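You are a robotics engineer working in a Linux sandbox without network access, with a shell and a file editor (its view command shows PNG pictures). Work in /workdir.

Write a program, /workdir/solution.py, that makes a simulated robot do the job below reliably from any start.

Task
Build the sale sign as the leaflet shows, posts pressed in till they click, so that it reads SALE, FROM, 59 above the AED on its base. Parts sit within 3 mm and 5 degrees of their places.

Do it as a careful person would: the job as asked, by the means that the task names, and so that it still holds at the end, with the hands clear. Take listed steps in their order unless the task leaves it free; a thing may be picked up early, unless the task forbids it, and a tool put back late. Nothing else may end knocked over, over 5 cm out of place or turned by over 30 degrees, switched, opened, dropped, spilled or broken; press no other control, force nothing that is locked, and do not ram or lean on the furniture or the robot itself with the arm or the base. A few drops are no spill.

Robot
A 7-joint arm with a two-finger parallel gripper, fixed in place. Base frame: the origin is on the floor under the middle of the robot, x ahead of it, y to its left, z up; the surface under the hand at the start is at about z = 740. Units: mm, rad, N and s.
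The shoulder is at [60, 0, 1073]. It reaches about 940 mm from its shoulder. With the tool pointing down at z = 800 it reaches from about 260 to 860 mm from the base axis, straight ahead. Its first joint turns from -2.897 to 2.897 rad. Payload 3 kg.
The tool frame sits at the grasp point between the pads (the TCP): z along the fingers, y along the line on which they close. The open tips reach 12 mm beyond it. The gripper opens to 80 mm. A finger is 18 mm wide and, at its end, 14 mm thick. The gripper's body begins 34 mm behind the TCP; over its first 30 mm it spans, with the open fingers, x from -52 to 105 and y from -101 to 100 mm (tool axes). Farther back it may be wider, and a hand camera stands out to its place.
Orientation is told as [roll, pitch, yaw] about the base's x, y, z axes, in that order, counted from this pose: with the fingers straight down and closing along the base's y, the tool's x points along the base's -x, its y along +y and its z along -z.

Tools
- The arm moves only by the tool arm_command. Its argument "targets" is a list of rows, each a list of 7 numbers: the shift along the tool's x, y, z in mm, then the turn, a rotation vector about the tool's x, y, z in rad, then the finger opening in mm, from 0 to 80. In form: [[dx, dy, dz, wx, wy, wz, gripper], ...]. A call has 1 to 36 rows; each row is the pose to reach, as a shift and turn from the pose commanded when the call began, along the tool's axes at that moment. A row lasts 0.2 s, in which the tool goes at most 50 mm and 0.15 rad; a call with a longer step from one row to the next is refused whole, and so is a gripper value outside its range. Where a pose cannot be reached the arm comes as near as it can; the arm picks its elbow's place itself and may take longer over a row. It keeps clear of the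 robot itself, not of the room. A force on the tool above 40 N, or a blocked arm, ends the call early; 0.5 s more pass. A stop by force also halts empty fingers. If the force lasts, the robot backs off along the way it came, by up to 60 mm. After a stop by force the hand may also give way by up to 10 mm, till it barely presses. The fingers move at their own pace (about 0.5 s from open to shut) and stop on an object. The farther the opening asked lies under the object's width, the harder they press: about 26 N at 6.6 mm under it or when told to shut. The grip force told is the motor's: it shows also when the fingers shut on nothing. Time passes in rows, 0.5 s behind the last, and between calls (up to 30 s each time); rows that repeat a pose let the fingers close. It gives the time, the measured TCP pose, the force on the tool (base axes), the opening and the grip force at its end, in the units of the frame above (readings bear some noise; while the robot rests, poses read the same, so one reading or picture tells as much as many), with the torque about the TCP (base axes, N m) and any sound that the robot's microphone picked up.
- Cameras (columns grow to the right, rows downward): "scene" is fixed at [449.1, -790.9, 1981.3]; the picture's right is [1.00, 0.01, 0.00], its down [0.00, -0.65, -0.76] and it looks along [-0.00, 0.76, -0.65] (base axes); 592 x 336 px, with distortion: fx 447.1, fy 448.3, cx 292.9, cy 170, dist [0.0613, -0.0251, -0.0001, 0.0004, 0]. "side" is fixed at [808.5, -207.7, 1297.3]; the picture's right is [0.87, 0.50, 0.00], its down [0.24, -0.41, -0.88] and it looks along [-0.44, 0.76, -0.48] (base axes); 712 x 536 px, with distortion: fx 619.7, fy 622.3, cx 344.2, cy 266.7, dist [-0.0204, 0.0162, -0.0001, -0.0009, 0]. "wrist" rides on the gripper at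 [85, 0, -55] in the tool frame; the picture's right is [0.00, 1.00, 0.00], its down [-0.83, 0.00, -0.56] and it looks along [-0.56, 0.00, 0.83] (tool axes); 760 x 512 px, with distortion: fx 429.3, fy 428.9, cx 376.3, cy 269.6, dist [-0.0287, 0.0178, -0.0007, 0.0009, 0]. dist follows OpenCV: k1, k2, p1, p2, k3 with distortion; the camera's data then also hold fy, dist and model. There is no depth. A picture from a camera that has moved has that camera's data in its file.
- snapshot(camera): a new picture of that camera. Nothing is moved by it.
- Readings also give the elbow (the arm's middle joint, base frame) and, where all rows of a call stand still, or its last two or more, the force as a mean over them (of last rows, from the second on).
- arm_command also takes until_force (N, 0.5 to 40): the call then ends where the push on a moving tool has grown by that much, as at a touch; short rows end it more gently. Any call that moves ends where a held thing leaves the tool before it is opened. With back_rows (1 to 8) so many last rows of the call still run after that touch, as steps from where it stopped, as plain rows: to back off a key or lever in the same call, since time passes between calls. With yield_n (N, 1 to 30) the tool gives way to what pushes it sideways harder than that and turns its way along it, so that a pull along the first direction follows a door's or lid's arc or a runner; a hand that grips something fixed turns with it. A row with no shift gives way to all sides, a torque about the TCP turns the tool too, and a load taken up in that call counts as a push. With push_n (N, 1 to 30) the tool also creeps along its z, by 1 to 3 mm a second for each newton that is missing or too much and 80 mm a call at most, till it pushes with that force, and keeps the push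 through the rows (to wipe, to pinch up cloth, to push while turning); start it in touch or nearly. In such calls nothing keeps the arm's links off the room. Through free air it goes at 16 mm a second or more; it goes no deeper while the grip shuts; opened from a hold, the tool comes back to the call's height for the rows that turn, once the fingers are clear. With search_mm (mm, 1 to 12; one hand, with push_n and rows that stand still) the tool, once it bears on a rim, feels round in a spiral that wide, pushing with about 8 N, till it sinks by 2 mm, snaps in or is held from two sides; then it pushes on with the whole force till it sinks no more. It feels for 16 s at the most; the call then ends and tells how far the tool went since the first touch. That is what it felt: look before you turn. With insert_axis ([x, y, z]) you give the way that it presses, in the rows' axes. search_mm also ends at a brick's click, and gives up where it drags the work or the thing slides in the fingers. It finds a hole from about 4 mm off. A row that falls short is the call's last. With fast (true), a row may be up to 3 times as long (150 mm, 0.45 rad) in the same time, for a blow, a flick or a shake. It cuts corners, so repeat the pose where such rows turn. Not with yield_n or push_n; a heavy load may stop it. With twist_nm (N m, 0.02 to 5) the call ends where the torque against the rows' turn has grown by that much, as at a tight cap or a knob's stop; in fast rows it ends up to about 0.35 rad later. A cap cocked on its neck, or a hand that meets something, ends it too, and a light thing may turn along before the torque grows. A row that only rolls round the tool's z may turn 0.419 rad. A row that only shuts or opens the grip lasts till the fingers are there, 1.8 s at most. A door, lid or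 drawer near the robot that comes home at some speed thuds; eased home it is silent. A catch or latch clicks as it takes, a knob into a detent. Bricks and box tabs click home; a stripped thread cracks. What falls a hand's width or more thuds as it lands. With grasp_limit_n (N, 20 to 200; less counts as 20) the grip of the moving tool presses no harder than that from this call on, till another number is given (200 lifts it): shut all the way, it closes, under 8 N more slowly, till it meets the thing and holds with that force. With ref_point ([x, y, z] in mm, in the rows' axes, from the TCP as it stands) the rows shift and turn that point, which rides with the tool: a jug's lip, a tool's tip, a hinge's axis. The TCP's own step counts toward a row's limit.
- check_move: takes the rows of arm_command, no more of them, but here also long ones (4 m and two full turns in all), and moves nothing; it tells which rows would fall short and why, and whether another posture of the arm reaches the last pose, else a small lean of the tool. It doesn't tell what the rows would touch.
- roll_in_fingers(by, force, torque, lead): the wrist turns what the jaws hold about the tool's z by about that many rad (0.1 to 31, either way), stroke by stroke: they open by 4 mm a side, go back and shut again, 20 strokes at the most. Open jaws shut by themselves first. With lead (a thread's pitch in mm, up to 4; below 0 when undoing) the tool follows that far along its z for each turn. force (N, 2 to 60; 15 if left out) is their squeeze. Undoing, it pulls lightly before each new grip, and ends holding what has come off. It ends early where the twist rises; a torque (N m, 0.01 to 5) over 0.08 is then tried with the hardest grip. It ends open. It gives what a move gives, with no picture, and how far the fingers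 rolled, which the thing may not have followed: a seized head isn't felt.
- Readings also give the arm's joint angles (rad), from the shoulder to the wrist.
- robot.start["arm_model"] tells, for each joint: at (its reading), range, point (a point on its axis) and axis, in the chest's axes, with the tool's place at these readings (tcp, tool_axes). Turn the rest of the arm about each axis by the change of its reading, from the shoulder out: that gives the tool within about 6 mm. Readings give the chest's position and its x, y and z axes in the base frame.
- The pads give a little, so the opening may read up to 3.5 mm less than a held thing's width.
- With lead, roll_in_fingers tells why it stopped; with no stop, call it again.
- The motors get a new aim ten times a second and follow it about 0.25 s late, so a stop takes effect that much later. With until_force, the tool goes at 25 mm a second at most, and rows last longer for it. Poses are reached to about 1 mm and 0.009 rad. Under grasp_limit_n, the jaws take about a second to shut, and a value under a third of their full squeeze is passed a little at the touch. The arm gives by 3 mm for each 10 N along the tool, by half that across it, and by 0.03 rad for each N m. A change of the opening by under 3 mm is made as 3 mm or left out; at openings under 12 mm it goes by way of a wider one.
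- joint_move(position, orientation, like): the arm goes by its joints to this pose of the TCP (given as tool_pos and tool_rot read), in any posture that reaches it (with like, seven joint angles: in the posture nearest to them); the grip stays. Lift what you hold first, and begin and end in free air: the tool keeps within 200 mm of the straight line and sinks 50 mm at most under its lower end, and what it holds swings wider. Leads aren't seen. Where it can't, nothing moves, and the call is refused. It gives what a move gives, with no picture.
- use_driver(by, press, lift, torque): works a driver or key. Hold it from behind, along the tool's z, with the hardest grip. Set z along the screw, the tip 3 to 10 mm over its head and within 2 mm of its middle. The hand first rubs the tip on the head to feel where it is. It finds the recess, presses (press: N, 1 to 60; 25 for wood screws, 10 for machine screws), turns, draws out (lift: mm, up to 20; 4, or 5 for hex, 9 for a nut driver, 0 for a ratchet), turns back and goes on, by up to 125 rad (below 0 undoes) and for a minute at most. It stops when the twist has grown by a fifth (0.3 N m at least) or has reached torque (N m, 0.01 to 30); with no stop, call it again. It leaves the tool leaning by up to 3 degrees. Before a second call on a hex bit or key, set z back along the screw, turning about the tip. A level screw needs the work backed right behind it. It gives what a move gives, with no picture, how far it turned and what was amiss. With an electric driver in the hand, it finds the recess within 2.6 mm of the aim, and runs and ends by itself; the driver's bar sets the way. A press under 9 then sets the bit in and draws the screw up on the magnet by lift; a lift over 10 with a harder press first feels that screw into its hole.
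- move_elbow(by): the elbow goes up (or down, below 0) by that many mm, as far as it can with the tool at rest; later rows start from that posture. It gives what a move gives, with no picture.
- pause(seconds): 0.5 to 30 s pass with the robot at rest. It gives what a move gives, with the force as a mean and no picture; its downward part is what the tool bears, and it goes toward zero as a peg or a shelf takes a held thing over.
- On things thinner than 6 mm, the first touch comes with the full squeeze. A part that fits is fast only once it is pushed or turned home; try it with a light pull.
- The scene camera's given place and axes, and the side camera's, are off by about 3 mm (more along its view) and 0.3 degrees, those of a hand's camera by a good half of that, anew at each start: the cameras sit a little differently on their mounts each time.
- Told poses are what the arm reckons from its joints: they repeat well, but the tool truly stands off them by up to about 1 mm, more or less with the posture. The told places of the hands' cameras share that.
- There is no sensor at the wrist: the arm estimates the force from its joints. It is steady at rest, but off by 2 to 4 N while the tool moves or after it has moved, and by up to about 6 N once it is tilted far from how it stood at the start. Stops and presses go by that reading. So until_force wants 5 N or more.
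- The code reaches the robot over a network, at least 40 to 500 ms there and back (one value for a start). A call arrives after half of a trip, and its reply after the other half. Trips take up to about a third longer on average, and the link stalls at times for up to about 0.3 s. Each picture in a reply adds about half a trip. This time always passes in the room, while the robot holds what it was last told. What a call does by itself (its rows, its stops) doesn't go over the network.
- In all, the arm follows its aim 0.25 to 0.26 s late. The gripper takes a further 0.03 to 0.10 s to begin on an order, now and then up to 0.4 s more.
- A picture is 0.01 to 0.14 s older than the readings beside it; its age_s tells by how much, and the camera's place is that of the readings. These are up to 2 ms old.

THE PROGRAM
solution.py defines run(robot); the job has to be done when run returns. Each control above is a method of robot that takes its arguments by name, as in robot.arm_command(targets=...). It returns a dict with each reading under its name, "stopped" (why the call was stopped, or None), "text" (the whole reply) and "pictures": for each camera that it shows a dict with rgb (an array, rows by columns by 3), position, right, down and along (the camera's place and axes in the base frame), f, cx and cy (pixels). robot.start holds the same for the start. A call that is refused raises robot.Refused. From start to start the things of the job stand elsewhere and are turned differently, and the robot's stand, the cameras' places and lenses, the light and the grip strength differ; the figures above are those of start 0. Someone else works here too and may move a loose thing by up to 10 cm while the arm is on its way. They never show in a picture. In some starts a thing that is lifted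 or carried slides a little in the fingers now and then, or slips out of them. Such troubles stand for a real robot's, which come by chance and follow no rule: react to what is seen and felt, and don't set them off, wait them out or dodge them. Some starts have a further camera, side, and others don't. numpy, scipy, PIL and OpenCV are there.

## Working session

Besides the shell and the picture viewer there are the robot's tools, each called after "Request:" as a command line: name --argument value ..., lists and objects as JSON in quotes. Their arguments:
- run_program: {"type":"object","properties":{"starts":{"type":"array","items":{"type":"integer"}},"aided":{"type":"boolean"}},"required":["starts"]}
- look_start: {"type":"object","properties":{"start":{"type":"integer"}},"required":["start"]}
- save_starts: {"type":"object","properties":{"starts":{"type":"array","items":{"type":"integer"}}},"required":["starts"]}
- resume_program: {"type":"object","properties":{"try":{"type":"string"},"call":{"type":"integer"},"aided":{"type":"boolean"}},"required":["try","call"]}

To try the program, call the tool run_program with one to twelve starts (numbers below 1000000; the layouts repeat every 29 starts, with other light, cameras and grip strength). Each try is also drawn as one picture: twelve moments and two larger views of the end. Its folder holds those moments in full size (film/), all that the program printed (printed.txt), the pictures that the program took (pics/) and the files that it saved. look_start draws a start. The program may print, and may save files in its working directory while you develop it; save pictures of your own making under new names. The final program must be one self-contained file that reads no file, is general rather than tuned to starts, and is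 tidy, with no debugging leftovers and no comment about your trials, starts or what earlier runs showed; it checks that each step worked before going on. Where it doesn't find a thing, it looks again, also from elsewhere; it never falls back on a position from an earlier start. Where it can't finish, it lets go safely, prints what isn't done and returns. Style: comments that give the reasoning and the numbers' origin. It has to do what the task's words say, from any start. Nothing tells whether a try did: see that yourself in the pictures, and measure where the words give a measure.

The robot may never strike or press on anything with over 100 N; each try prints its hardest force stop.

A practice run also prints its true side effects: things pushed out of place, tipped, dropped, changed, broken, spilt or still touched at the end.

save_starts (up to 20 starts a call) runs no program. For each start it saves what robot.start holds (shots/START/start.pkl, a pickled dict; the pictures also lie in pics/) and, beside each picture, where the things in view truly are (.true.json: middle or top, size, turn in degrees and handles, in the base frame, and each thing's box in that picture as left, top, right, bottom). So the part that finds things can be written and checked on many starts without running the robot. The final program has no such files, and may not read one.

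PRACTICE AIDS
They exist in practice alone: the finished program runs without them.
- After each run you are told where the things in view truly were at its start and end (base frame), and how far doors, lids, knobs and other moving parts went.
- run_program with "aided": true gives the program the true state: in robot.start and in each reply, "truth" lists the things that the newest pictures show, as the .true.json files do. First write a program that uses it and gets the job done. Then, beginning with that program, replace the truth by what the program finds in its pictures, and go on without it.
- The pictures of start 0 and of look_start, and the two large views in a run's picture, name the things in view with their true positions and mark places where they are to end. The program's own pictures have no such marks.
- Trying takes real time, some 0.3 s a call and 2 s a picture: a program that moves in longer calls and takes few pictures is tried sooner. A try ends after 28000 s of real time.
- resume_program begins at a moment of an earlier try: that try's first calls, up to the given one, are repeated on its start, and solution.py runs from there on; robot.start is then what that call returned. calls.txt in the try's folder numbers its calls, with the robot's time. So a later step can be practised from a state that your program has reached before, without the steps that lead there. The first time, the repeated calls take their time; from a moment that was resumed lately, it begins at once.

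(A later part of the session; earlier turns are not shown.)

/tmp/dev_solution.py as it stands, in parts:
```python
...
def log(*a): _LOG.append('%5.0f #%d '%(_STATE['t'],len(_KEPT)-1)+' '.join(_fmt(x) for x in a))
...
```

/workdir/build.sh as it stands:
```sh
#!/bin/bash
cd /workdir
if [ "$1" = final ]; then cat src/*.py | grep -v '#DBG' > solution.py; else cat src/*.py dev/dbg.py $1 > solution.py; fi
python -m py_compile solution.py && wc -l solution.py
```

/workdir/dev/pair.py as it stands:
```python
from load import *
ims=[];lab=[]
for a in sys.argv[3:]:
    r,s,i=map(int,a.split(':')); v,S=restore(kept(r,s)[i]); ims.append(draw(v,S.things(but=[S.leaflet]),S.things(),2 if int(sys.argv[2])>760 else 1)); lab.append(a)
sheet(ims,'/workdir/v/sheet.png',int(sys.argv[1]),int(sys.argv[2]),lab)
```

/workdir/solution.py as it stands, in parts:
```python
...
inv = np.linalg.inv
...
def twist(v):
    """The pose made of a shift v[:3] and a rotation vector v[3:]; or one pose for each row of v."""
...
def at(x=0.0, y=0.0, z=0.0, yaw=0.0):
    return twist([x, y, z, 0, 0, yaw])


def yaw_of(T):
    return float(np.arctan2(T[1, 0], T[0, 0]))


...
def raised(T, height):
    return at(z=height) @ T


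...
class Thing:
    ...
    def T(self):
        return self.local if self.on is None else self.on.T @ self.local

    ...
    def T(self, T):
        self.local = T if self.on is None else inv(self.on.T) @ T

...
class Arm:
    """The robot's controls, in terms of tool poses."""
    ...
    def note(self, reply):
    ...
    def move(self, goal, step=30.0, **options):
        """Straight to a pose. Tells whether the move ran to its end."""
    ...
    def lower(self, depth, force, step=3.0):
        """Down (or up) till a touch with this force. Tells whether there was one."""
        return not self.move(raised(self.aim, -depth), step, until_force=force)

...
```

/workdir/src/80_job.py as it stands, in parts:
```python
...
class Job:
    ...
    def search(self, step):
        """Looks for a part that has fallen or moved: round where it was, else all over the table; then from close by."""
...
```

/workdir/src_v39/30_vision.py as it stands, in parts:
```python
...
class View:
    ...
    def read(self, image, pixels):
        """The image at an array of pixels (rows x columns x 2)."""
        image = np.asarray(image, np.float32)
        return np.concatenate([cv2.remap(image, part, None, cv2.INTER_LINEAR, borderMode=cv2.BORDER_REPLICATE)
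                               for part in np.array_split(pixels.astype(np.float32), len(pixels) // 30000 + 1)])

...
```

View /workdir/v/sheet.png

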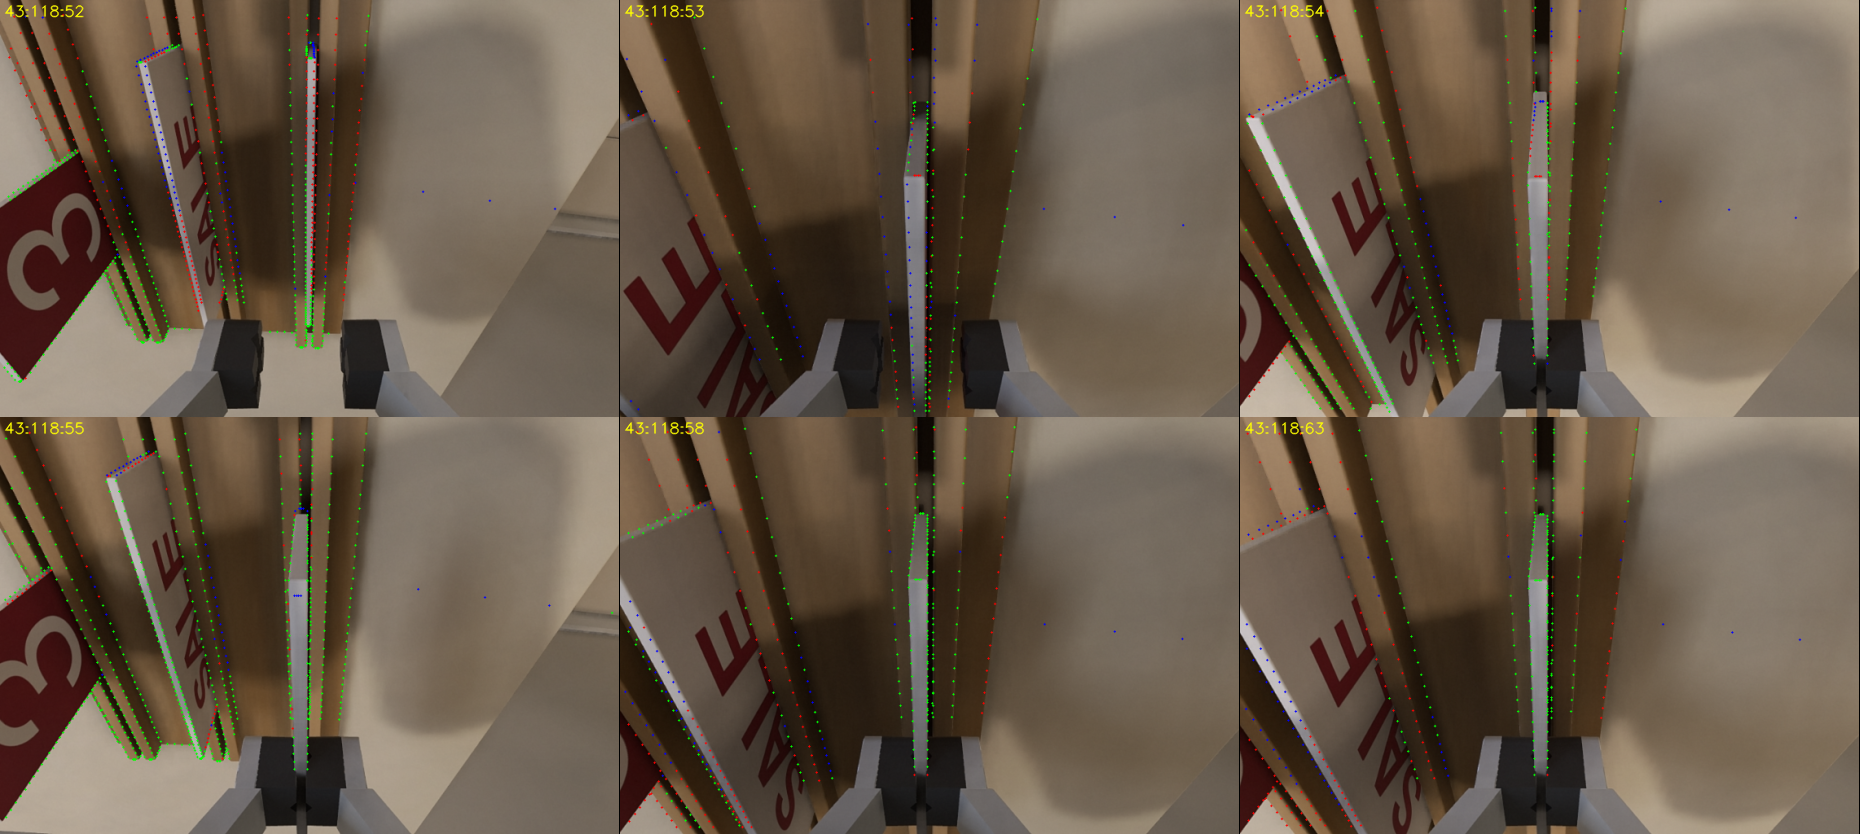

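```bash
cd /workdir; awk '$2>=360 && $2<=440' runs/043_start118/calls.txt | tr '\n' '|'; ./build.sh; cat >> solution.py <<'EOF'
def run(robot):
    arm=Arm(robot); arm.grip=0.0
    print(robot.start['text'][:200].replace('\n',' '), arm.stopped)
    def tr():
        for t in robot.snapshot(camera='side')['truth'] if 'side' in robot.start.get('cams',['side']) and False else robot.snapshot(camera='scene')['truth']+robot.snapshot(camera='wrist')['truth']:
            if 'red' in t['name'] or 'rack' in t['name']: print(t['name'],t['centre'],t['yaw'],t['tilt'])
    tr(); print('hand yaw',np.degrees(yaw_of(arm.T)))
    for f in (8,8,14):
        t=arm.lower(8,f,3); print(t,arm.T[:3,3],arm.force)
    tr()
EOF
```

```text
192 360.0 s pause|193 360.3 s snapshot|194 365.2 s arm_command|195 365.5 s snapshot|196 367.1 s arm_command|197 369.3 s arm_command|198 369.6 s snapshot|199 371.9 s arm_command|200 373.3 s arm_command|201 374.3 s arm_command|202 376.4 s arm_command|203 377.8 s arm_command|204 379.0 s arm_command|205 381.4 s arm_command|206 382.8 s arm_command|207 384.0 s arm_command|208 386.4 s arm_command|209 387.8 s arm_command|210 389.0 s arm_command|211 391.4 s arm_command|212 392.8 s arm_command|213 394.2 s arm_command|214 396.7 s arm_command|215 398.3 s arm_command|216 399.7 s arm_command|217 402.1 s arm_command|218 403.4 s arm_command|219 404.8 s arm_command|220 406.1 s joint_move|221 406.4 s snapshot|222 408.0 s joint_move|223 408.3 s snapshot|224 411.3 s arm_command|225 411.6 s snapshot|226 413.3 s arm_command|227 413.6 s snapshot|228 415.7 s arm_command|229 418.2 s joint_move|230 419.5 s pause|231 419.8 s snapshot|232 423.4 s joint_move|233 423.7 s snapshot|234 426.7 s arm_command|235 427.0 s snapshot|236 428.7 s arm_command|237 429.0 s snapshot|238 430.5 s arm_command|239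 430.8 s snapshot|240 432.5 s arm_command|241 433.7 s arm_command|242 434.7 s arm_command|243 436.3 s arm_command|244 437.3 s arm_command|245 438.5 s arm_command|246 440.0 s arm_command|2369 solution.py
```

Request:
resume_program --try "runs/043_start118" --call 240 --aided true

```text
start 118: the program ran to its end; ended at 439 s after 7 calls; force stops 0; side effects: sign from is still touched; picture: runs/044_start118/film.png
truly, at the start (base frame, mm): sign base middle [386.0, 454.0, 757.0], turned -79.0 degrees; number nine card middle [237.0, 832.0, 798.0], turned -38.0 degrees; number five card middle [370.0, 727.0, 798.0], turned -38.0 degrees; red word strip middle [234.0, 675.0, 768.0], turned -38.0 degrees; white word strip middle [271.0, 722.0, 773.0], turned -38.0 degrees; black top bar middle [701.0, 601.0, 748.0], turned 147.0 degrees; long post middle [676.0, 370.0, 862.0], turned -74.0 degrees; short post middle [660.0, 428.0, 809.0], turned -74.0 degrees; long post middle [693.0, 312.0, 862.0], turned -74.0 degrees; card rack middle [265.0, 730.0, 751.0], turned -38.0 degrees; number three card middle [304.0, 779.0, 798.0], turned -38.0 degrees
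truly, at the end (base frame, mm): sign base middle [386.0, 454.0, 757.0], turned -79.0 degrees; number nine card middle [394.0, 414.0, 824.0], turned -79.0 degrees; number five card middle [378.0, 495.0, 824.0], turned -79.0 degrees; red word strip middle [206.0, 619.0, 768.0], turned -38.0 degrees; white word strip middle [244.0, 665.0, 773.0], turned -38.0 degrees; black top bar middle [665.0, 550.0, 748.0], turned 164.0 degrees; long post middle [402.0, 374.0, 868.0], turned 101.0 degrees; short post middle [386.0, 454.0, 814.0], turned -79.0 degrees; long post middle [370.0, 534.0, 868.0], turned 101.0 degrees; card rack middle [238.0, 673.0, 751.0], turned -38.0 degrees; number three card middle [276.0, 723.0, 798.0], turned -38.0 degrees
time_s: 432.5 tool_pos: [219.3, 608.6, 800.3] tool_rot: [-0.009, 0.01, 2.473] contact_force: [-1.9, -1.5, 1.9] torque: [-0.07, -0.02, 0.08] opening: 2.5 finger_force: 32.9 joint angles: [1.234, 0.644, stopped in row 4: the force on the tool changed by as much as was asked; the commanded pose now lies on the row's line, as far along as the tool got
red word strip [207.0, 619.0, 781.0] -38.0 0
card rack [237.0, 673.0, 751.0] -38.0 0
red word strip [207.0, 619.0, 782.0] -38.0 0
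card rack [237.0, 673.0, 751.0] -38.0 0
hand yaw -38.30753726414744
False [219.  608.9 792.6] [-1.9  0.2  1.4]
False [218.8 609.3 787.2] [-0.9 -2.3  5. ]
True [218.8 609.4 787.2] [-0.5 -1.1  2.8]
red word strip [206.0, 619.0, 768.0] -38.0 0
card rack [238.0, 673.0, 751.0] -38.0 0
red word strip [206.0, 619.0, 768.0] -38.0 0
card rack [238.0, 673.0, 751.0] -38.0 0
```

```bash
cd /workdir/dev; python pair.py 3 620 43:118:112 43:118:116 43:118:117 43:118:119 43:118:121 43:118:122
```

```text
(no output)
```

View /workdir/v/sheet.png

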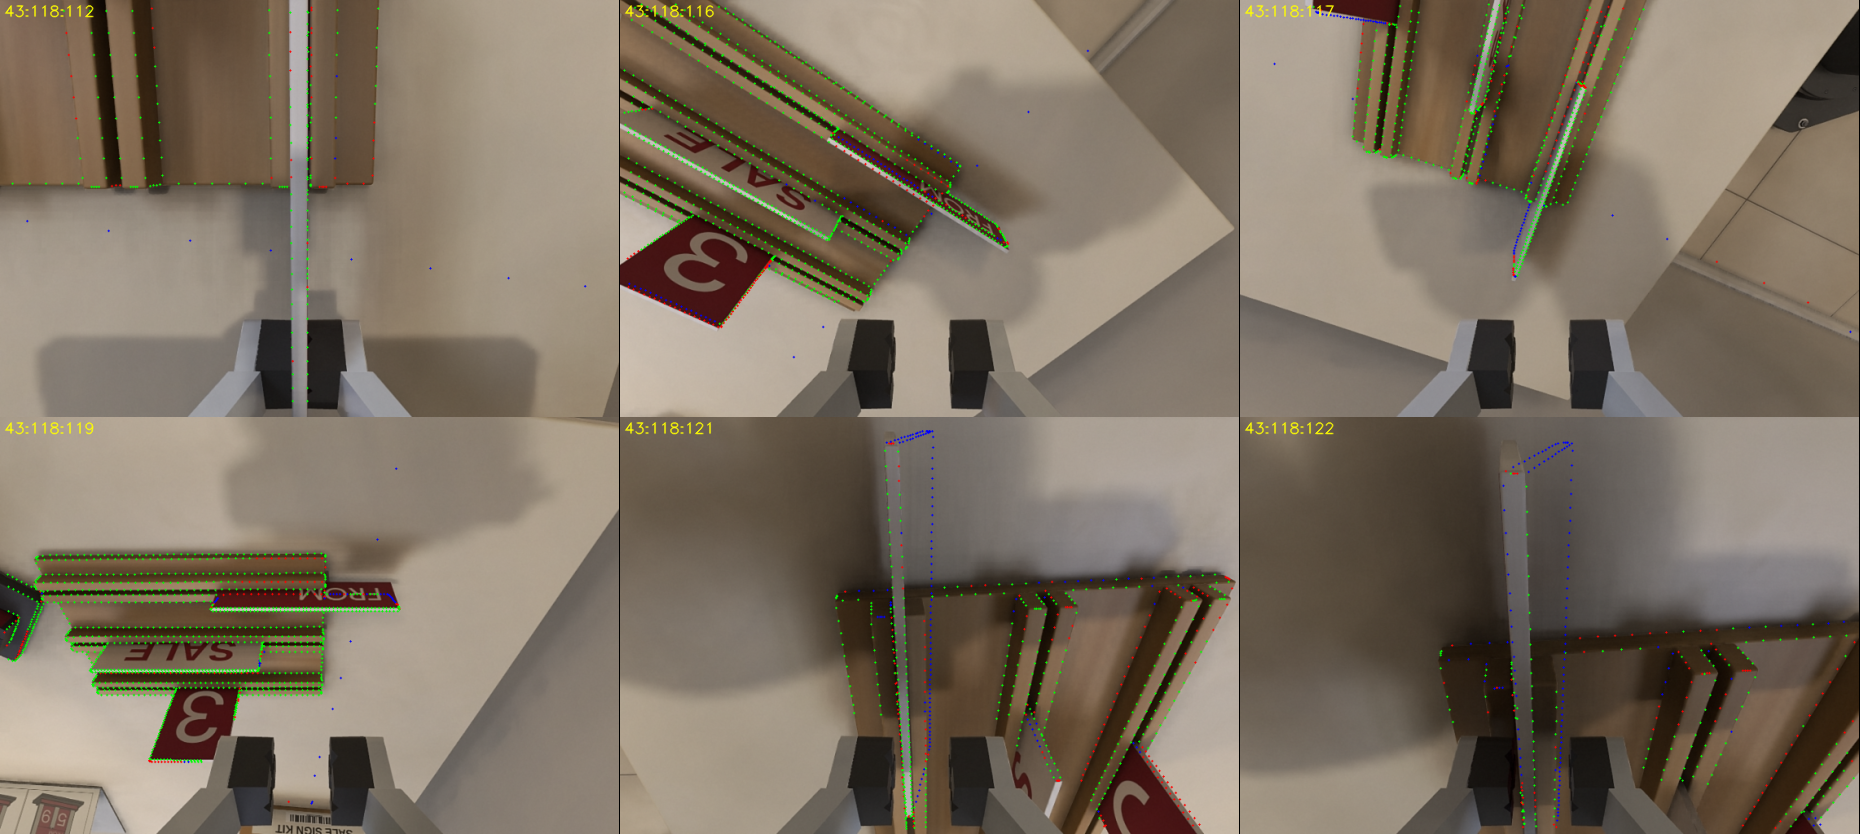

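```bash
cd /workdir; cat src/35_lost.py; awk '($1>=852 && $1<=889) || ($1>=1496 && $1<=1533)' runs/043_start118/log.txt | grep -E "cand|found"; cat dev/t_s.py
```

```text
# ----------------------------------------------------------------------------
# Finding a part that has fallen and may lie any way
# ----------------------------------------------------------------------------

STEEP = 0.5         # the sine of the slope from which a long part is said to stand
SHARED = 0.6        # among many edges, some will fit anything: those of known things count for this much less


def known_edges(view, things):
    """A mask of the pixels that lie on the edges or the print of these things, or on the fingers."""
    mask = np.zeros(view.image.shape[:2], np.float32)
    blocks = [carry(inv(CAMERA @ view.mount), grid(*block.T)) for block in finger_boxes(view.opening)]
    blocks += [carry(view.place(t), t.shape.skin) for t in things if t.name == "leaflet" or t.shape in CARDS]
    blocks += [carry(view.place(t), skin(ROOM.boxes[1:], 50)) for t in things if t.shape is ROOM]
    for block in blocks:
        if (block[:, 2] > 20).any():
            cv2.fillConvexPoly(mask, cv2.convexHull(view.pixels(block[block[:, 2] > 20]).round().astype(np.int32)), 1)
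    for thing in things:
        _, pixels, way = outline(view, thing, things)
        cv2.polylines(mask, np.stack([pixels - 3 * way, pixels + 3 * way], 1).round().astype(np.int32), False, 1, 4)
    return mask


def strange_strokes(view, known, things):
    """Straight edges in the picture that no known thing accounts for: their two ends in pixels."""
    image = view.image
    channels = (255 * np.sqrt(image.mean(-1) / 255), 128 + 2 * (image[..., 0] - image[..., 2]))   # light, and hue
    found = [cv2.createLineSegmentDetector().detect(np.clip(c, 0, 255).astype(np.uint8))[0] for c in channels]
    ends = np.vstack([np.zeros((0, 1, 4))] + [f for f in found if f is not None]).reshape(-1, 2, 2)
    ends = ends[norm(ends[:, 1] - ends[:, 0], axis=1) > 18]
    if not len(ends):
        return ends
    points = np.linspace(ends[:, 0], ends[:, 1], 9, axis=1)
    eye, way = view.rays(points[:, 4])
    foot = eye + way * (TABLE - eye[2]) / np.minimum(way[:, 2:], -0.01)
    open_table = view.shows(carry(inv(view.told @ view.mount), foot), [t for t in things if t.name == "leaflet"])
    ends = ends[open_table & (view.read(known, points).mean(1) < 0.7)]
    return ends[np.argsort(-norm(ends[:, 1] - ends[:, 0], axis=1))[:40]]


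def in_the_open(points, things):
    """Which points lie over the table, off its rim, and clear of the leaflet, the wall and the carton."""
    room = next(t for t in things if t.shape is ROOM)
    return ((abs(carry(inv(room.T), points)[:, :2]) < TABLE_HALF - 10).all(1)
            & (distance(points, [t for t in things if t.name in ("leaflet", "room")]) > 6))


def strange_lines(views, known, things):
    """Those edges in space, the clearest first: both ends slide along their rays till the other views agree."""
    heights = np.r_[np.arange(0, 60, 2.0), np.arange(60, 270, 4.0)]
    heights = TABLE + grid(heights, heights)
    lines = []
    for view, own in zip(views, known):
        for stroke in strange_strokes(view, own, things):
            eye, way = view.rays(stroke)
            ends = eye + way * ((heights - eye[2]) / np.minimum(way[:, 2], -0.01))[..., None]
            length = norm(ends[:, 1] - ends[:, 0], axis=1)
            fits = (length < LONG + 15) & in_the_open(ends.mean(1), things)
            if not fits.any():
                continue
            ends, length, agree = ends[fits], length[fits], []
            for other, mask in zip(views, known):
                if other is not view:
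                    pixels = other.project(np.linspace(ends[:, 0], ends[:, 1], 8, axis=1).reshape(-1, 3)).reshape(-1, 8, 2)
                    shown = other.edginess(pixels, unit(pixels[:, -1:] - pixels[:, :1]), 0.8)
                    agree.append((shown * (1 - SHARED * other.read(mask, pixels))).mean(1))
            score = np.sort(agree, axis=0)[-3:].mean(0) - 0.0003 * (ends[..., 2].mean(1) - TABLE)
            best = score.argmax()
            lines.append((score[best] * np.sqrt(length[best]), ends[best]))
    return [ends for _, ends in sorted(lines, key=lambda line: -line[0])]


def poses_along(line, shape):
    """All poses in which one of the shape's long edges runs along this line, and it stays above the table."""
    way, length, poses = unit(line[1] - line[0]), norm(line[1] - line[0]), []
    level = unit(np.cross(UP + (0.01, 0, 0), way))
    frame = pose(line.mean(0), np.array([way, level, np.cross(way, level)]).T)
    for k in np.nonzero(shape.size > max(length - 12, 30))[0]:
        axes = np.roll(np.eye(3), -k, axis=0)
        half, spare = axes @ shape.size / 2, max(shape.size[k] - length, 0) / 2 + 3
        stick = half[1:].min() > 2         # a stick comes to rest on a face, unless it stands; a card may lean any way
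        rolls = np.arange(0, 2 * np.pi, np.pi / 2 / ((6 if abs(way[2]) > STEEP else 1) if stick else int(half[1:].max() / 2)))
        moves = frame @ twist(grid(np.arange(-spare, spare, 2.5), [0], [0], rolls, [0], [0]))
        for side in (1, -1) if stick else (1,):
            poses.append(moves @ at(0, half[1], side * half[2]) @ pose(axes=axes) @ at(*-shape.middle))
    poses = np.concatenate(poses or [np.zeros((0, 4, 4))])
    return poses[carry(poses, grid(*shape.hull[0].T))[..., 2].min(1) > TABLE - 6]


def rough_match(views, known, shape, poses):
    """How well the shape's main body shows at each pose, with no regard to what may stand before it."""
    body = Shape(shape.hull[:1], step=shape.size.max() / 10)
    weight, scores = np.sqrt(votes(body.along)), []
    for view, mask in zip(views, known):
        T = inv(view.told @ view.mount) @ poses
        points = carry(T, body.edge)
        pixels = view.pixels(points)
        way = unit(view.pixels(carry(T, body.edge + body.along)) - pixels)
        one, other = ((points * (carry(T, face) - T[:, None, :3, 3])).sum(-1) < 0 for face in body.faces)
        shown = view.edginess(pixels, way, 1.2) * (1 - SHARED * view.read(mask, pixels))
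        scores.append((shown * (one | other)) @ weight / ((one | other) @ weight + 1e-9))
    return np.sort(scores, axis=0)[-3:].mean(0)


def half_turns(shape):
    """The four poses that leave the shape's main body where it is."""
    turns = twist(np.c_[np.zeros((4, 3)), np.pi * np.eye(4)[:, 1:]])
    return at(*shape.middle) @ turns @ at(*-shape.middle)


def hone(views, part, things):
    """From a rough pose to a close one: across as a whole, then each end by itself, then lengthwise."""
    shape = part.shape
    k = shape.size.argmax()
    axes, half = np.roll(np.eye(3), -k, axis=0), shape.size[k] / 2
    middle = at(*shape.middle) @ inv(pose(axes=axes))      # a frame with its x along the part
    stands = shape not in CARDS and abs(part.T[2, k]) > STEEP
    for reach, blur in ((14, 1.2), (5, 0.8)):
        steps = np.linspace(-reach, reach, 21)
        spins = np.linspace(-0.4, 0.4, 11) if stands else [0]
        swings = grid([0], [0], [0], [0], steps / half / 2, steps / half / 2)
        for changes, end in ((grid([0], steps, steps, spins, [0], [0]), 0), (swings, half), (swings, -half),
                             (grid(np.arange(-2 * reach, 2 * reach + 0.1, 0.5), [0], [0], [0], [0], [0]), 0)):
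            pivot = middle @ at(end)
            search_edges(views, part, pivot @ twist(changes) @ inv(pivot), things, blur=blur)
    turn = np.roll((0.05 if stands or shape in CARDS else 0.02, 0.02, 0.02), k)
    fit_edges(views, [part], (2, 2, 2, *turn), things, (3, 2, 2))


def sunk(poses, shape, things):
    """How deep the shape would be in other things, at each pose."""
    return -distance(carry(np.array(poses), shape.skin[::len(shape.skin) // 100 + 1]), things + [TABLE_TOP], 30, exact=True).min(1)


def borne_out(view, known, part, things):
    """The share of the part's edges that the view shows where they should be."""
    index, pixels, way = outline(view, part, things)
    if not len(index):
        return 0.0
    found, normal, weight = nearest_edges(view, pixels, way, 2)
    met = np.minimum(weight * 4, 1) * (abs(((found - pixels) * normal).sum(1)) < 1) * (1 - SHARED * view.read(known, pixels[None])[0])
    return met @ votes(part.shape.along[index]) * min(len(index) / len(part.shape.edge) / 0.4, 1)


def print_matches(views, card, things, known=None):
    """The print_match at each of the card's half turns."""
    start, matches = card.T, []
    for card.T in start @ half_turns(card.shape):
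        matches.append(print_match(views, card, things, known))
    card.T = start
    return matches


def find_fallen(views, part, others, guesses=()):
    """Sets the part to the pose that the views bear out best, and gives the share of its edges met there."""
    shape, rough, starts = part.shape, [], []
    rim = Thing("rim", RIM, next(t.T for t in others if t.shape is ROOM))
    known = [known_edges(view, others + [rim]) for view in views]
    choices = [poses_along(line, shape) for line in strange_lines(views, known, others)[:36]]
    if shape in CARDS:      # it may stand in any slot of the rack, upright or on end
        rack = next(t.T for t in others if t.shape is RACK)
        choices += [rack @ [in_slot(shape, x, y, 0, turn) for x in range(-120, 121, 2)] for y in SLOTS for turn in (0, np.pi / 2)]
    for poses in choices:
        if len(poses):
            score = rough_match(views, known, shape, poses)
            best = np.argsort(-score)[:150]
            score = score[best] - 0.03 * np.maximum(sunk(poses[best], shape, others) - 3, 0)
            rough.append((score.max(), poses[best[score.argmax()]]))
    for T in [*guesses, *(T for _, T in sorted(rough, key=lambda r: -r[0]))]:
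        if sunk([T], shape, others)[0] > -20 and all(norm(carry(T, shape.middle) - carry(S, shape.middle)) > 8 for S in starts):
            starts.append(T)
    # A rough match does not tell a post's ends apart, nor the sides of a post or of the bar.
    turns, found = [np.eye(4)], [(0.0, None)]
    if shape in POSTS:
        turns = [at(yaw=yaw) @ turn for yaw in (0, np.pi / 2) for turn in half_turns(shape)[:2]]
    elif shape is BAR:
        turns.append(at(*shape.middle) @ twist([0, 0, 0, np.pi / 2, 0, 0]) @ at(*-shape.middle))
    for T, turn in itertools.product(starts[:7], turns):
        part.local = T @ turn
        hone(views, part, others + [part])
        share = np.mean(sorted(borne_out(view, mask, part, others + [part]) for view, mask in zip(views, known))[-2:])
        printed = max(print_matches(views, part, others)) if shape in CARDS else 0
        if any(max(print_matches(views, part, others, t.print)) > max(printed, 0.5) for t in others if t.shape is shape is NUMBER):
            continue        # that is one of the other numbers
        depth = sunk([part.T], shape, others)[0]        # it has to rest on something, neither in it nor above it
        found.append((share + max(printed - 0.4, 0) - 0.05 * max(depth - 2, -8 - depth, 0), part.T))
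        log("  cand", share, printed, depth, found[-1][0], carry(part.T, shape.middle), part.T[2, :3])  #DBG
    share, part.local = max(found, key=lambda f: f[0])
    return share


  868 #115   cand 0.73 0.00 1.10 0.73 [113.8 690.3 760.6] [0.00 0.07 1.00]
  868 #115   cand 0.56 0.46 1.91 0.62 [131.8 681.7 771.6] [0.10 0.30 -0.95]
  868 #115   cand 0.24 0.51 -16.84 -0.09 [102.6 675.4 778.6] [0.09 0.96 -0.26]
  868 #115   cand 0.38 0.30 -19.31 -0.19 [114.0 684.4 796.5] [0.40 -0.28 -0.87]
  868 #115   cand 0.53 0.00 11.49 0.06 [125.0 770.2 749.0] [-0.21 -0.96 0.16]
  868 #115   cand 0.31 0.51 1.88 0.42 [104.7 670.2 764.7] [0.16 -0.93 -0.34]
  868 #115   cand 0.28 0.00 2.26 0.27 [144.6 763.9 789.1] [0.16 -0.41 0.90]
  868 #115 found 3 0.73 [113.8 690.3 760.6] ()
  889 #118   cand 0.72 0.00 0.44 0.72 [114.5 691.0 767.6] [0.00 0.06 1.00]
  889 #118   cand 0.81 0.41 -2.20 0.82 [117.5 694.7 768.5] [-0.00 0.30 -0.95]
  889 #118   cand 0.82 0.00 0.42 0.82 [113.8 690.0 767.6] [-0.00 0.00 1.00]
  889 #118   cand 0.82 0.41 -2.19 0.83 [117.5 694.7 768.5] [-0.00 0.30 -0.95]
  889 #118   cand 0.33 0.46 -17.29 -0.07 [103.4 676.9 779.2] [0.00 0.94 -0.35]
  889 #118   cand 0.29 0.00 -8.78 0.25 [166.5 674.0 778.5] [0.12 0.99 -0.13]
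  889 #118   cand 0.29 0.44 -15.65 -0.05 [102.7 675.1 774.7] [0.00 -0.97 -0.23]
  889 #118 found 3 0.83 [117.5 694.7 768.5] ()
 1513 #199   cand 0.75 0.00 0.78 0.75 [122.1 690.8 767.3] [-0.00 -0.00 1.00]
 1513 #199   cand 0.49 0.16 -10.86 0.35 [111.1 677.5 770.9] [-0.06 -0.90 -0.42]
 1513 #199   cand 0.38 0.00 3.65 0.30 [145.9 731.2 749.6] [-0.12 0.96 -0.26]
 1513 #199   cand 0.37 0.00 1.93 0.37 [131.2 776.9 747.9] [-0.04 -0.97 -0.25]
 1513 #199   cand 0.19 0.00 -0.63 0.19 [221.0 592.8 762.1] [0.04 0.80 0.60]
 1513 #199   cand 0.40 0.55 25.26 -0.62 [145.0 763.2 751.8] [-0.25 0.41 0.88]
 1513 #199   cand 0.31 0.00 17.48 -0.46 [209.4 588.2 743.3] [-0.01 -0.22 0.98]
 1513 #199 found 3 0.75 [122.1 690.8 767.3] ()
 1533 #202   cand 0.71 0.00 0.50 0.71 [122.3 690.9 767.5] [-0.00 -0.00 1.00]
 1533 #202   cand 0.74 0.14 -2.14 0.74 [126.1 695.3 768.4] [-0.00 0.29 -0.96]
 1533 #202   cand 0.33 0.06 -17.87 -0.16 [111.7 677.5 780.1] [-0.03 -0.94 -0.34]
 1533 #202   cand 0.32 0.00 0.97 0.32 [181.1 681.1 759.2] [0.04 0.99 -0.11]
 1533 #202   cand 0.71 0.00 0.50 0.71 [122.3 690.9 767.5] [0.00 0.00 1.00]
 1533 #202   cand 0.27 0.00 3.40 0.20 [158.3 645.3 757.0] [-0.12 0.85 -0.52]
 1533 #202   cand 0.30 0.00 2.51 0.27 [180.5 684.5 755.1] [0.07 -0.98 0.18]
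 1533 #202 found 3 0.74 [126.1 695.3 768.4] ()
from case import *
r,s=map(int,sys.argv[1:3]); name=sys.argv[3]
for a in sys.argv[4:]:
    I=list(map(int,a.split(','))); K=kept(r,s); views=[restore(K[i])[0] for i in I]; S=restore(K[I[-1]])[1]
    part=next(p for p in S.parts+[S.bar] if p.name==name); last=part.T; part.on=None; part.local=None; part.held=False
    S.review(views,part); t=time.time(); sh=find_fallen(views,part,S.things(),[last])
    print(a,round(sh,2),carry(part.T,(part.shape.low+part.shape.high)/2).round(1),part.T[2,:3].round(2),np.degrees(yaw_of(part.T)).round(1),round(time.time()-t,1))
    sheet([draw(v,[part],S.things()) for v in views[:3]],'/workdir/v/sheet.png',3,560,I[:3])
```

```bash
cd /workdir; cat > dev/st_e.py <<'EOF'
import glob,re,collections
E=collections.defaultdict(list); P=[]
for f in sorted(glob.glob('/workdir/runs/0[2-9]*/log.txt')):
    id=f.split('/')[-2].replace('_start',':'); name=None; L=open(f).read().split('\n')
    for i,l in enumerate(L):
        if ' == ' in l: name=l.split(' == ')[1]
        m=re.search(r' search (\w+)',l)
        if m: name=m[1]
        m=re.search(r'grasp off .*\] ([\d.]+)',l)
        if m and float(m[1])>30:
            out='?'; plan=[x for x in L[max(i-12,0):i] if ' plan ' in x][-1:]
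            for x in L[i+1:]:
                if 'FORCED' in x: out='forced'; break
                if 'slipped out' in x: out='DROP'; break
                if 'SLIPPED' in x: out='slid'; break
                if ' down ' in x: out='ok'; break
                if ' plan ' in x: break
            E[name,out].append(id+'@'+l.split()[0])
        if name in ('5','9','FROM','SALE') and ('SLIPPED' in l or 'plan card rack' in l):
            hs=[]
            for x in L[i+1:]:
                if ' plan ' in x or ' search ' in x or 'SLIPPED' in x: break
                m=re.search(r' down \[.*\] (\w+) (\S+)',x)
                if m: hs.append(round(float(m[2]),1))
            if hs: P.append((id,name,'back' if 'SLIPPED' in l else 'plan',hs))
for k in sorted(E): print(k,len(E[k]),E[k] if k[1] in('DROP','slid') else '')
for kind in ('back','plan'):
    for nm in (('5','9'),('FROM','SALE')):
        Q=[p for p in P if p[2]==kind and p[1] in nm]; print(kind,nm,len(Q),'first time',sum(len(p[3])==1 for p in Q)); [print('   ',p) for p in Q if len(p[3])>1]
EOF
python dev/st_e.py
```

```text
('5', 'DROP') 2 ['023:21@807', '023:21@990']
('5', 'ok') 21 
('5', 'slid') 1 ['027:12@268']
('9', 'DROP') 1 ['025:21@557']
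('9', 'ok') 15 
('FROM', 'DROP') 3 ['043:118@633', '043:118@1026', '043:118@1175']
('FROM', 'ok') 7 
('SALE', 'ok') 14 
('SALE', 'slid') 1 ['023:27@961']
back ('5', '9') 17 first time 11
    ('022:13', '9', 'back', [15.3, 15.2, 1.4])
    ('025:21', '5', 'back', [14.2, 14.3, 14.3, 0.2])
    ('025:21', '9', 'back', [16.4, 16.3, 16.8, 2.4])
    ('028:47', '5', 'back', [14.2, 0.4])
    ('028:47', '9', 'back', [12.7, 12.7, 12.9, 12.7, 12.8, 12.8, 12.7, 21.0, 7.3])
    ('036:82', '9', 'back', [8.8, 8.8, -3.8])
back ('FROM', 'SALE') 20 first time 16
    ('025:16', 'SALE', 'back', [11.8, -0.8])
    ('025:26', 'SALE', 'back', [14.6, 0.5])
    ('037:92', 'SALE', 'back', [12.8, 10.7, 10.7, 10.7, 10.4, 11.1, 10.8, -0.1])
    ('043:118', 'FROM', 'back', [14.7, 14.3, 10.8, 10.1, 9.9, 9.7, 9.7, 16.2, 16.7, 16.3, 16.3, 16.0, 16.3, 16.6, 2.0])
plan ('5', '9') 36 first time 26
    ('022:23', '9', 'plan', [14.8, 14.6, 14.7, 14.9, 14.6, 14.7, 15.0, 3.1])
    ('022:23', '9', 'plan', [14.9, 14.9, 0.8])
    ('022:25', '5', 'plan', [13.9, 13.8, 13.7, -0.5])
    ('022:25', '5', 'plan', [12.8, 13.0, -1.1])
    ('023:15', '5', 'plan', [13.9, 13.9, -0.1])
    ('023:15', '9', 'plan', [14.0, 13.8, 13.9, 13.7, 13.8, 13.7, 13.7, 18.0, 17.9, 18.1, 18.0, 17.7, 17.7, 3.8])
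    ('023:15', '9', 'plan', [12.6, 12.9, -1.1])
    ('023:27', '9', 'plan', [13.8, 13.7, 13.8, -0.2])
    ('025:18', '5', 'plan', [12.8, 12.3, 12.7, -1.4])
    ('027:5', '9', 'plan', [13.2, 11.8, -2.3])
plan ('FROM', 'SALE') 38 first time 27
    ('023:13', 'SALE', 'plan', [12.4, 12.4, 12.3, 12.3, 12.2, 12.2, 12.5, 12.2, 12.2, 12.3, 12.3, 0.8])
    ('023:13', 'SALE', 'plan', [14.6, 14.4, 0.7])
    ('023:13', 'SALE', 'plan', [14.4, 14.3, 14.4, 14.5, 14.2, 14.4, 14.4, 13.6, 0.2])
    ('023:14', 'SALE', 'plan', [12.9, 12.9, 13.2, 12.8, 13.0, 12.8, 12.1, 13.2, -0.3])
    ('023:15', 'FROM', 'plan', [14.4, 14.6, 14.3, 14.6, 13.9, 14.1, 14.2, 0.1])
    ('023:27', 'SALE', 'plan', [13.1, 13.4, 13.6, 13.8, 13.6, 13.6, 13.6, 13.8, -0.5])
    ('025:18', 'SALE', 'plan', [12.7, -1.2])
    ('025:21', 'SALE', 'plan', [13.3, -0.3])
    ('027:6', 'SALE', 'plan', [13.5, -0.4])
    ('028:47', 'FROM', 'plan', [14.3, 0.2])
    ('028:51', 'SALE', 'plan', [13.8, -0.2])
```

```bash
cd /workdir; ./build.sh; cat >> solution.py <<'EOF'
def run(robot):
    arm=Arm(robot); arm.grip=0.0
    def tr():
        return [(t['name'][:4],t['centre'],t['yaw'],t['tilt']) for t in robot.snapshot(camera='scene')['truth'] if 'red' in t['name'] or 'rack' in t['name']]
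    print(tr()); base=raised(arm.T,3)
    for tilt,yaw in ((0,0),(0.06,0),(0.06,0.015)):
        hover=raised(base,76*tilt)@twist([0,0,0,0,tilt,yaw]); out=[]
        for y in np.arange(-2.4,2.5,0.4):
            arm.move(hover@at(y=y),3); z=arm.T[2,3]
            t=arm.lower(14,8,3); out.append(round(z-arm.T[2,3],1))
            arm.lower(arm.aim[2,3]-hover[2,3],30,5)
        print(tilt,yaw,out,tr())
EOF
```

```text
2369 solution.py
```

Request:
resume_program --try "runs/043_start118" --call 239 --aided true

```text
start 118: the program ran to its end; ended at 594 s after 121 calls; force stops 0; side effects: sign from is still touched; picture: runs/045_start118/film.png
truly, at the start (base frame, mm): sign base middle [386.0, 454.0, 757.0], turned -79.0 degrees; number nine card middle [237.0, 832.0, 798.0], turned -38.0 degrees; number five card middle [370.0, 727.0, 798.0], turned -38.0 degrees; red word strip middle [234.0, 675.0, 768.0], turned -38.0 degrees; white word strip middle [271.0, 722.0, 773.0], turned -38.0 degrees; black top bar middle [701.0, 601.0, 748.0], turned 147.0 degrees; long post middle [676.0, 370.0, 862.0], turned -74.0 degrees; short post middle [660.0, 428.0, 809.0], turned -74.0 degrees; long post middle [693.0, 312.0, 862.0], turned -74.0 degrees; card rack middle [265.0, 730.0, 751.0], turned -38.0 degrees; number three card middle [304.0, 779.0, 798.0], turned -38.0 degrees
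truly, at the end (base frame, mm): sign base middle [386.0, 454.0, 757.0], turned -79.0 degrees; number nine card middle [394.0, 414.0, 824.0], turned -79.0 degrees; number five card middle [378.0, 495.0, 824.0], turned -79.0 degrees; red word strip middle [205.0, 617.0, 790.0], turned -39.0 degrees; white word strip middle [242.0, 663.0, 773.0], turned -38.0 degrees; black top bar middle [665.0, 550.0, 748.0], turned 164.0 degrees; long post middle [402.0, 374.0, 868.0], turned 101.0 degrees; short post middle [386.0, 454.0, 814.0], turned -79.0 degrees; long post middle [370.0, 534.0, 868.0], turned 101.0 degrees; card rack middle [236.0, 672.0, 751.0], turned -38.0 degrees; number three card middle [275.0, 721.0, 798.0], turned -38.0 degrees
[('red ', [207.0, 619.0, 783.0], -38.0, 1), ('card', [237.0, 673.0, 751.0], -38.0, 0)]
0 0 [np.float64(4.1), np.float64(3.7), np.float64(3.2), np.float64(4.4), np.float64(4.3), np.float64(4.2), np.float64(14.2), np.float64(13.8), np.float64(13.9), np.float64(14.2), np.float64(13.7), np.float64(13.6), np.float64(14.4)] [('red ', [204.0, 617.0, 786.0], -38.0, 1), ('card', [236.0, 672.0, 751.0], -38.0, 0)]
0.06 0 [np.float64(7.9), np.float64(7.9), np.float64(8.6), np.float64(8.3), np.float64(8.6), np.float64(8.6), np.float64(8.7), np.float64(8.9), np.float64(8.4), np.float64(8.9), np.float64(8.7), np.float64(14.0), np.float64(9.0)] [('red ', [205.0, 616.0, 791.0], -39.0, 0), ('card', [236.0, 672.0, 751.0], -38.0, 0)]
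0.06 0.015 [np.float64(8.7), np.float64(8.7), np.float64(9.1), np.float64(8.5), np.float64(8.7), np.float64(9.0), np.float64(8.0), np.float64(8.9), np.float64(8.6), np.float64(8.6), np.float64(8.2), np.float64(8.5), np.float64(8.7)] [('red ', [205.0, 617.0, 790.0], -39.0, 0), ('card', [236.0, 672.0, 751.0], -38.0, 0)]
```

```bash
cd /workdir; ./build.sh; cat >> solution.py <<'EOF'
def run(robot):
    arm=Arm(robot); arm.grip=0.0
    def tr():
        return [(t['name'][:4],t['centre'],t['yaw'],t['tilt']) for t in robot.snapshot(camera='scene')['truth'] if 'red' in t['name'] or 'rack' in t['name']]
    print(tr()); base=raised(arm.T,3)
    for yaw in (0,0.01,-0.01):
        for y in (-1.5,1.5,-2.7,2.7):
            hover=base@twist([0,y,0,0,0,yaw]); arm.move(hover,3); z=arm.T[2,3]
            t=arm.lower(10,8,3); d=z-arm.T[2,3]; t0=_STATE['t']; txt=''
            if t:
                r=robot.arm_command(targets=[[0]*7]*2,push_n=8,search_mm=4,insert_axis=(-arm.aim[2,:3]).tolist()); arm.note(r); arm.aim=arm.T
                txt=r['text'].split('chest axes')[1].split('\n',1)[-1][:170]
            print(yaw,y,round(d,1),round(z-arm.T[2,3],1),(inv(base)@arm.T)[:2,3].round(1),round(_STATE['t']-t0,1),txt)
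            arm.lower(arm.aim[2,3]-hover[2,3],30,5)
        print(tr())
EOF
```

```text
2369 solution.py
```

Request:
resume_program --try "runs/043_start118" --call 239 --aided true

```text
start 118: the program ran to its end; ended at 588 s after 50 calls; force stops 0; side effects: sign from is still touched; picture: runs/046_start118/film.png
truly, at the start (base frame, mm): sign base middle [386.0, 454.0, 757.0], turned -79.0 degrees; number nine card middle [237.0, 832.0, 798.0], turned -38.0 degrees; number five card middle [370.0, 727.0, 798.0], turned -38.0 degrees; red word strip middle [234.0, 675.0, 768.0], turned -38.0 degrees; white word strip middle [271.0, 722.0, 773.0], turned -38.0 degrees; black top bar middle [701.0, 601.0, 748.0], turned 147.0 degrees; long post middle [676.0, 370.0, 862.0], turned -74.0 degrees; short post middle [660.0, 428.0, 809.0], turned -74.0 degrees; long post middle [693.0, 312.0, 862.0], turned -74.0 degrees; card rack middle [265.0, 730.0, 751.0], turned -38.0 degrees; number three card middle [304.0, 779.0, 798.0], turned -38.0 degrees
truly, at the end (base frame, mm): sign base middle [386.0, 454.0, 757.0], turned -79.0 degrees; number nine card middle [394.0, 414.0, 824.0], turned -79.0 degrees; number five card middle [378.0, 495.0, 824.0], turned -79.0 degrees; red word strip middle [202.0, 613.0, 787.0], turned -37.0 degrees; white word strip middle [238.0, 660.0, 773.0], turned -37.0 degrees; black top bar middle [665.0, 550.0, 748.0], turned 164.0 degrees; long post middle [402.0, 374.0, 868.0], turned 101.0 degrees; short post middle [386.0, 454.0, 814.0], turned -79.0 degrees; long post middle [370.0, 534.0, 868.0], turned 101.0 degrees; card rack middle [232.0, 668.0, 751.0], turned -37.0 degrees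; number three card middle [267.0, 714.0, 798.0], turned -37.0 degrees
[('red ', [207.0, 619.0, 783.0], -38.0, 1), ('card', [237.0, 673.0, 751.0], -38.0, 0)]
0 -1.5 3.1 17.1 [-0.9  1.1] 6.7 stopped in row 2: it sank and bears again, or is held from two sides; the commanded pose is now the measured one
0 1.5 10.2 10.2 [-0.6  1.6] 0.0 
0 -2.7 3.6 17.9 [-0.5  2.5] 10.3 stopped in row 2: it sank and bears again, or is held from two sides; the commanded pose is now the measured one
0 2.7 9.7 9.7 [-0.3  2.6] 0.0 
[('red ', [205.0, 617.0, 786.0], -38.0, 1), ('card', [237.0, 672.0, 751.0], -38.0, 0)]
0.01 -1.5 3.9 4.2 [ 0.1 -2.2] 17.4 : [[1.0, 0.0, 0.0], [0.0, 1.0, 0.0002], [0.0, -0.0002, 1.0]]
0.01 1.5 0.2 14.5 [-3.   1.5] 4.7 stopped in row 2: it sank and bears again, or is held from two sides; the commanded pose is now the measured one
0.01 -2.7 4.1 4.3 [-0.9 -2.8] 17.4 : [[1.0, 0.0, 0.0001], [0.0, 1.0, 0.0002], [-0.0001, -0.0002, 1.0]]
0.01 2.7 0.0 14.2 [0.4 2.3] 4.9 stopped in row 2: it sank and bears again, or is held from two sides; the commanded pose is now the measured one
[('red ', [206.0, 617.0, 787.0], -39.0, 0), ('card', [236.0, 672.0, 751.0], -39.0, 0)]
-0.01 -1.5 5.0 18.7 [-0.3  3.7] 13.8 stopped in row 2: it sank and bears again, or is held from two sides; the commanded pose is now the measured one
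-0.01 1.5 4.4 18.3 [-0.9  3.6] 6.0 stopped in row 2: it sank and bears again, or is held from two sides; the commanded pose is now the measured one
-0.01 -2.7 4.5 4.7 [-0.4 -1.3] 17.3 : [[1.0, 0.0, 0.0001], [0.0, 1.0, 0.0002], [-0.0001, -0.0002, 1.0]]
-0.01 2.7 0.1 14.1 [-0.6  7.1] 6.0 stopped in row 2: it sank and bears again, or is held from two sides; the commanded pose is now the measured one
[('red ', [202.0, 613.0, 787.0], -37.0, 0), ('card', [232.0, 668.0, 751.0], -37.0, 0)]
```

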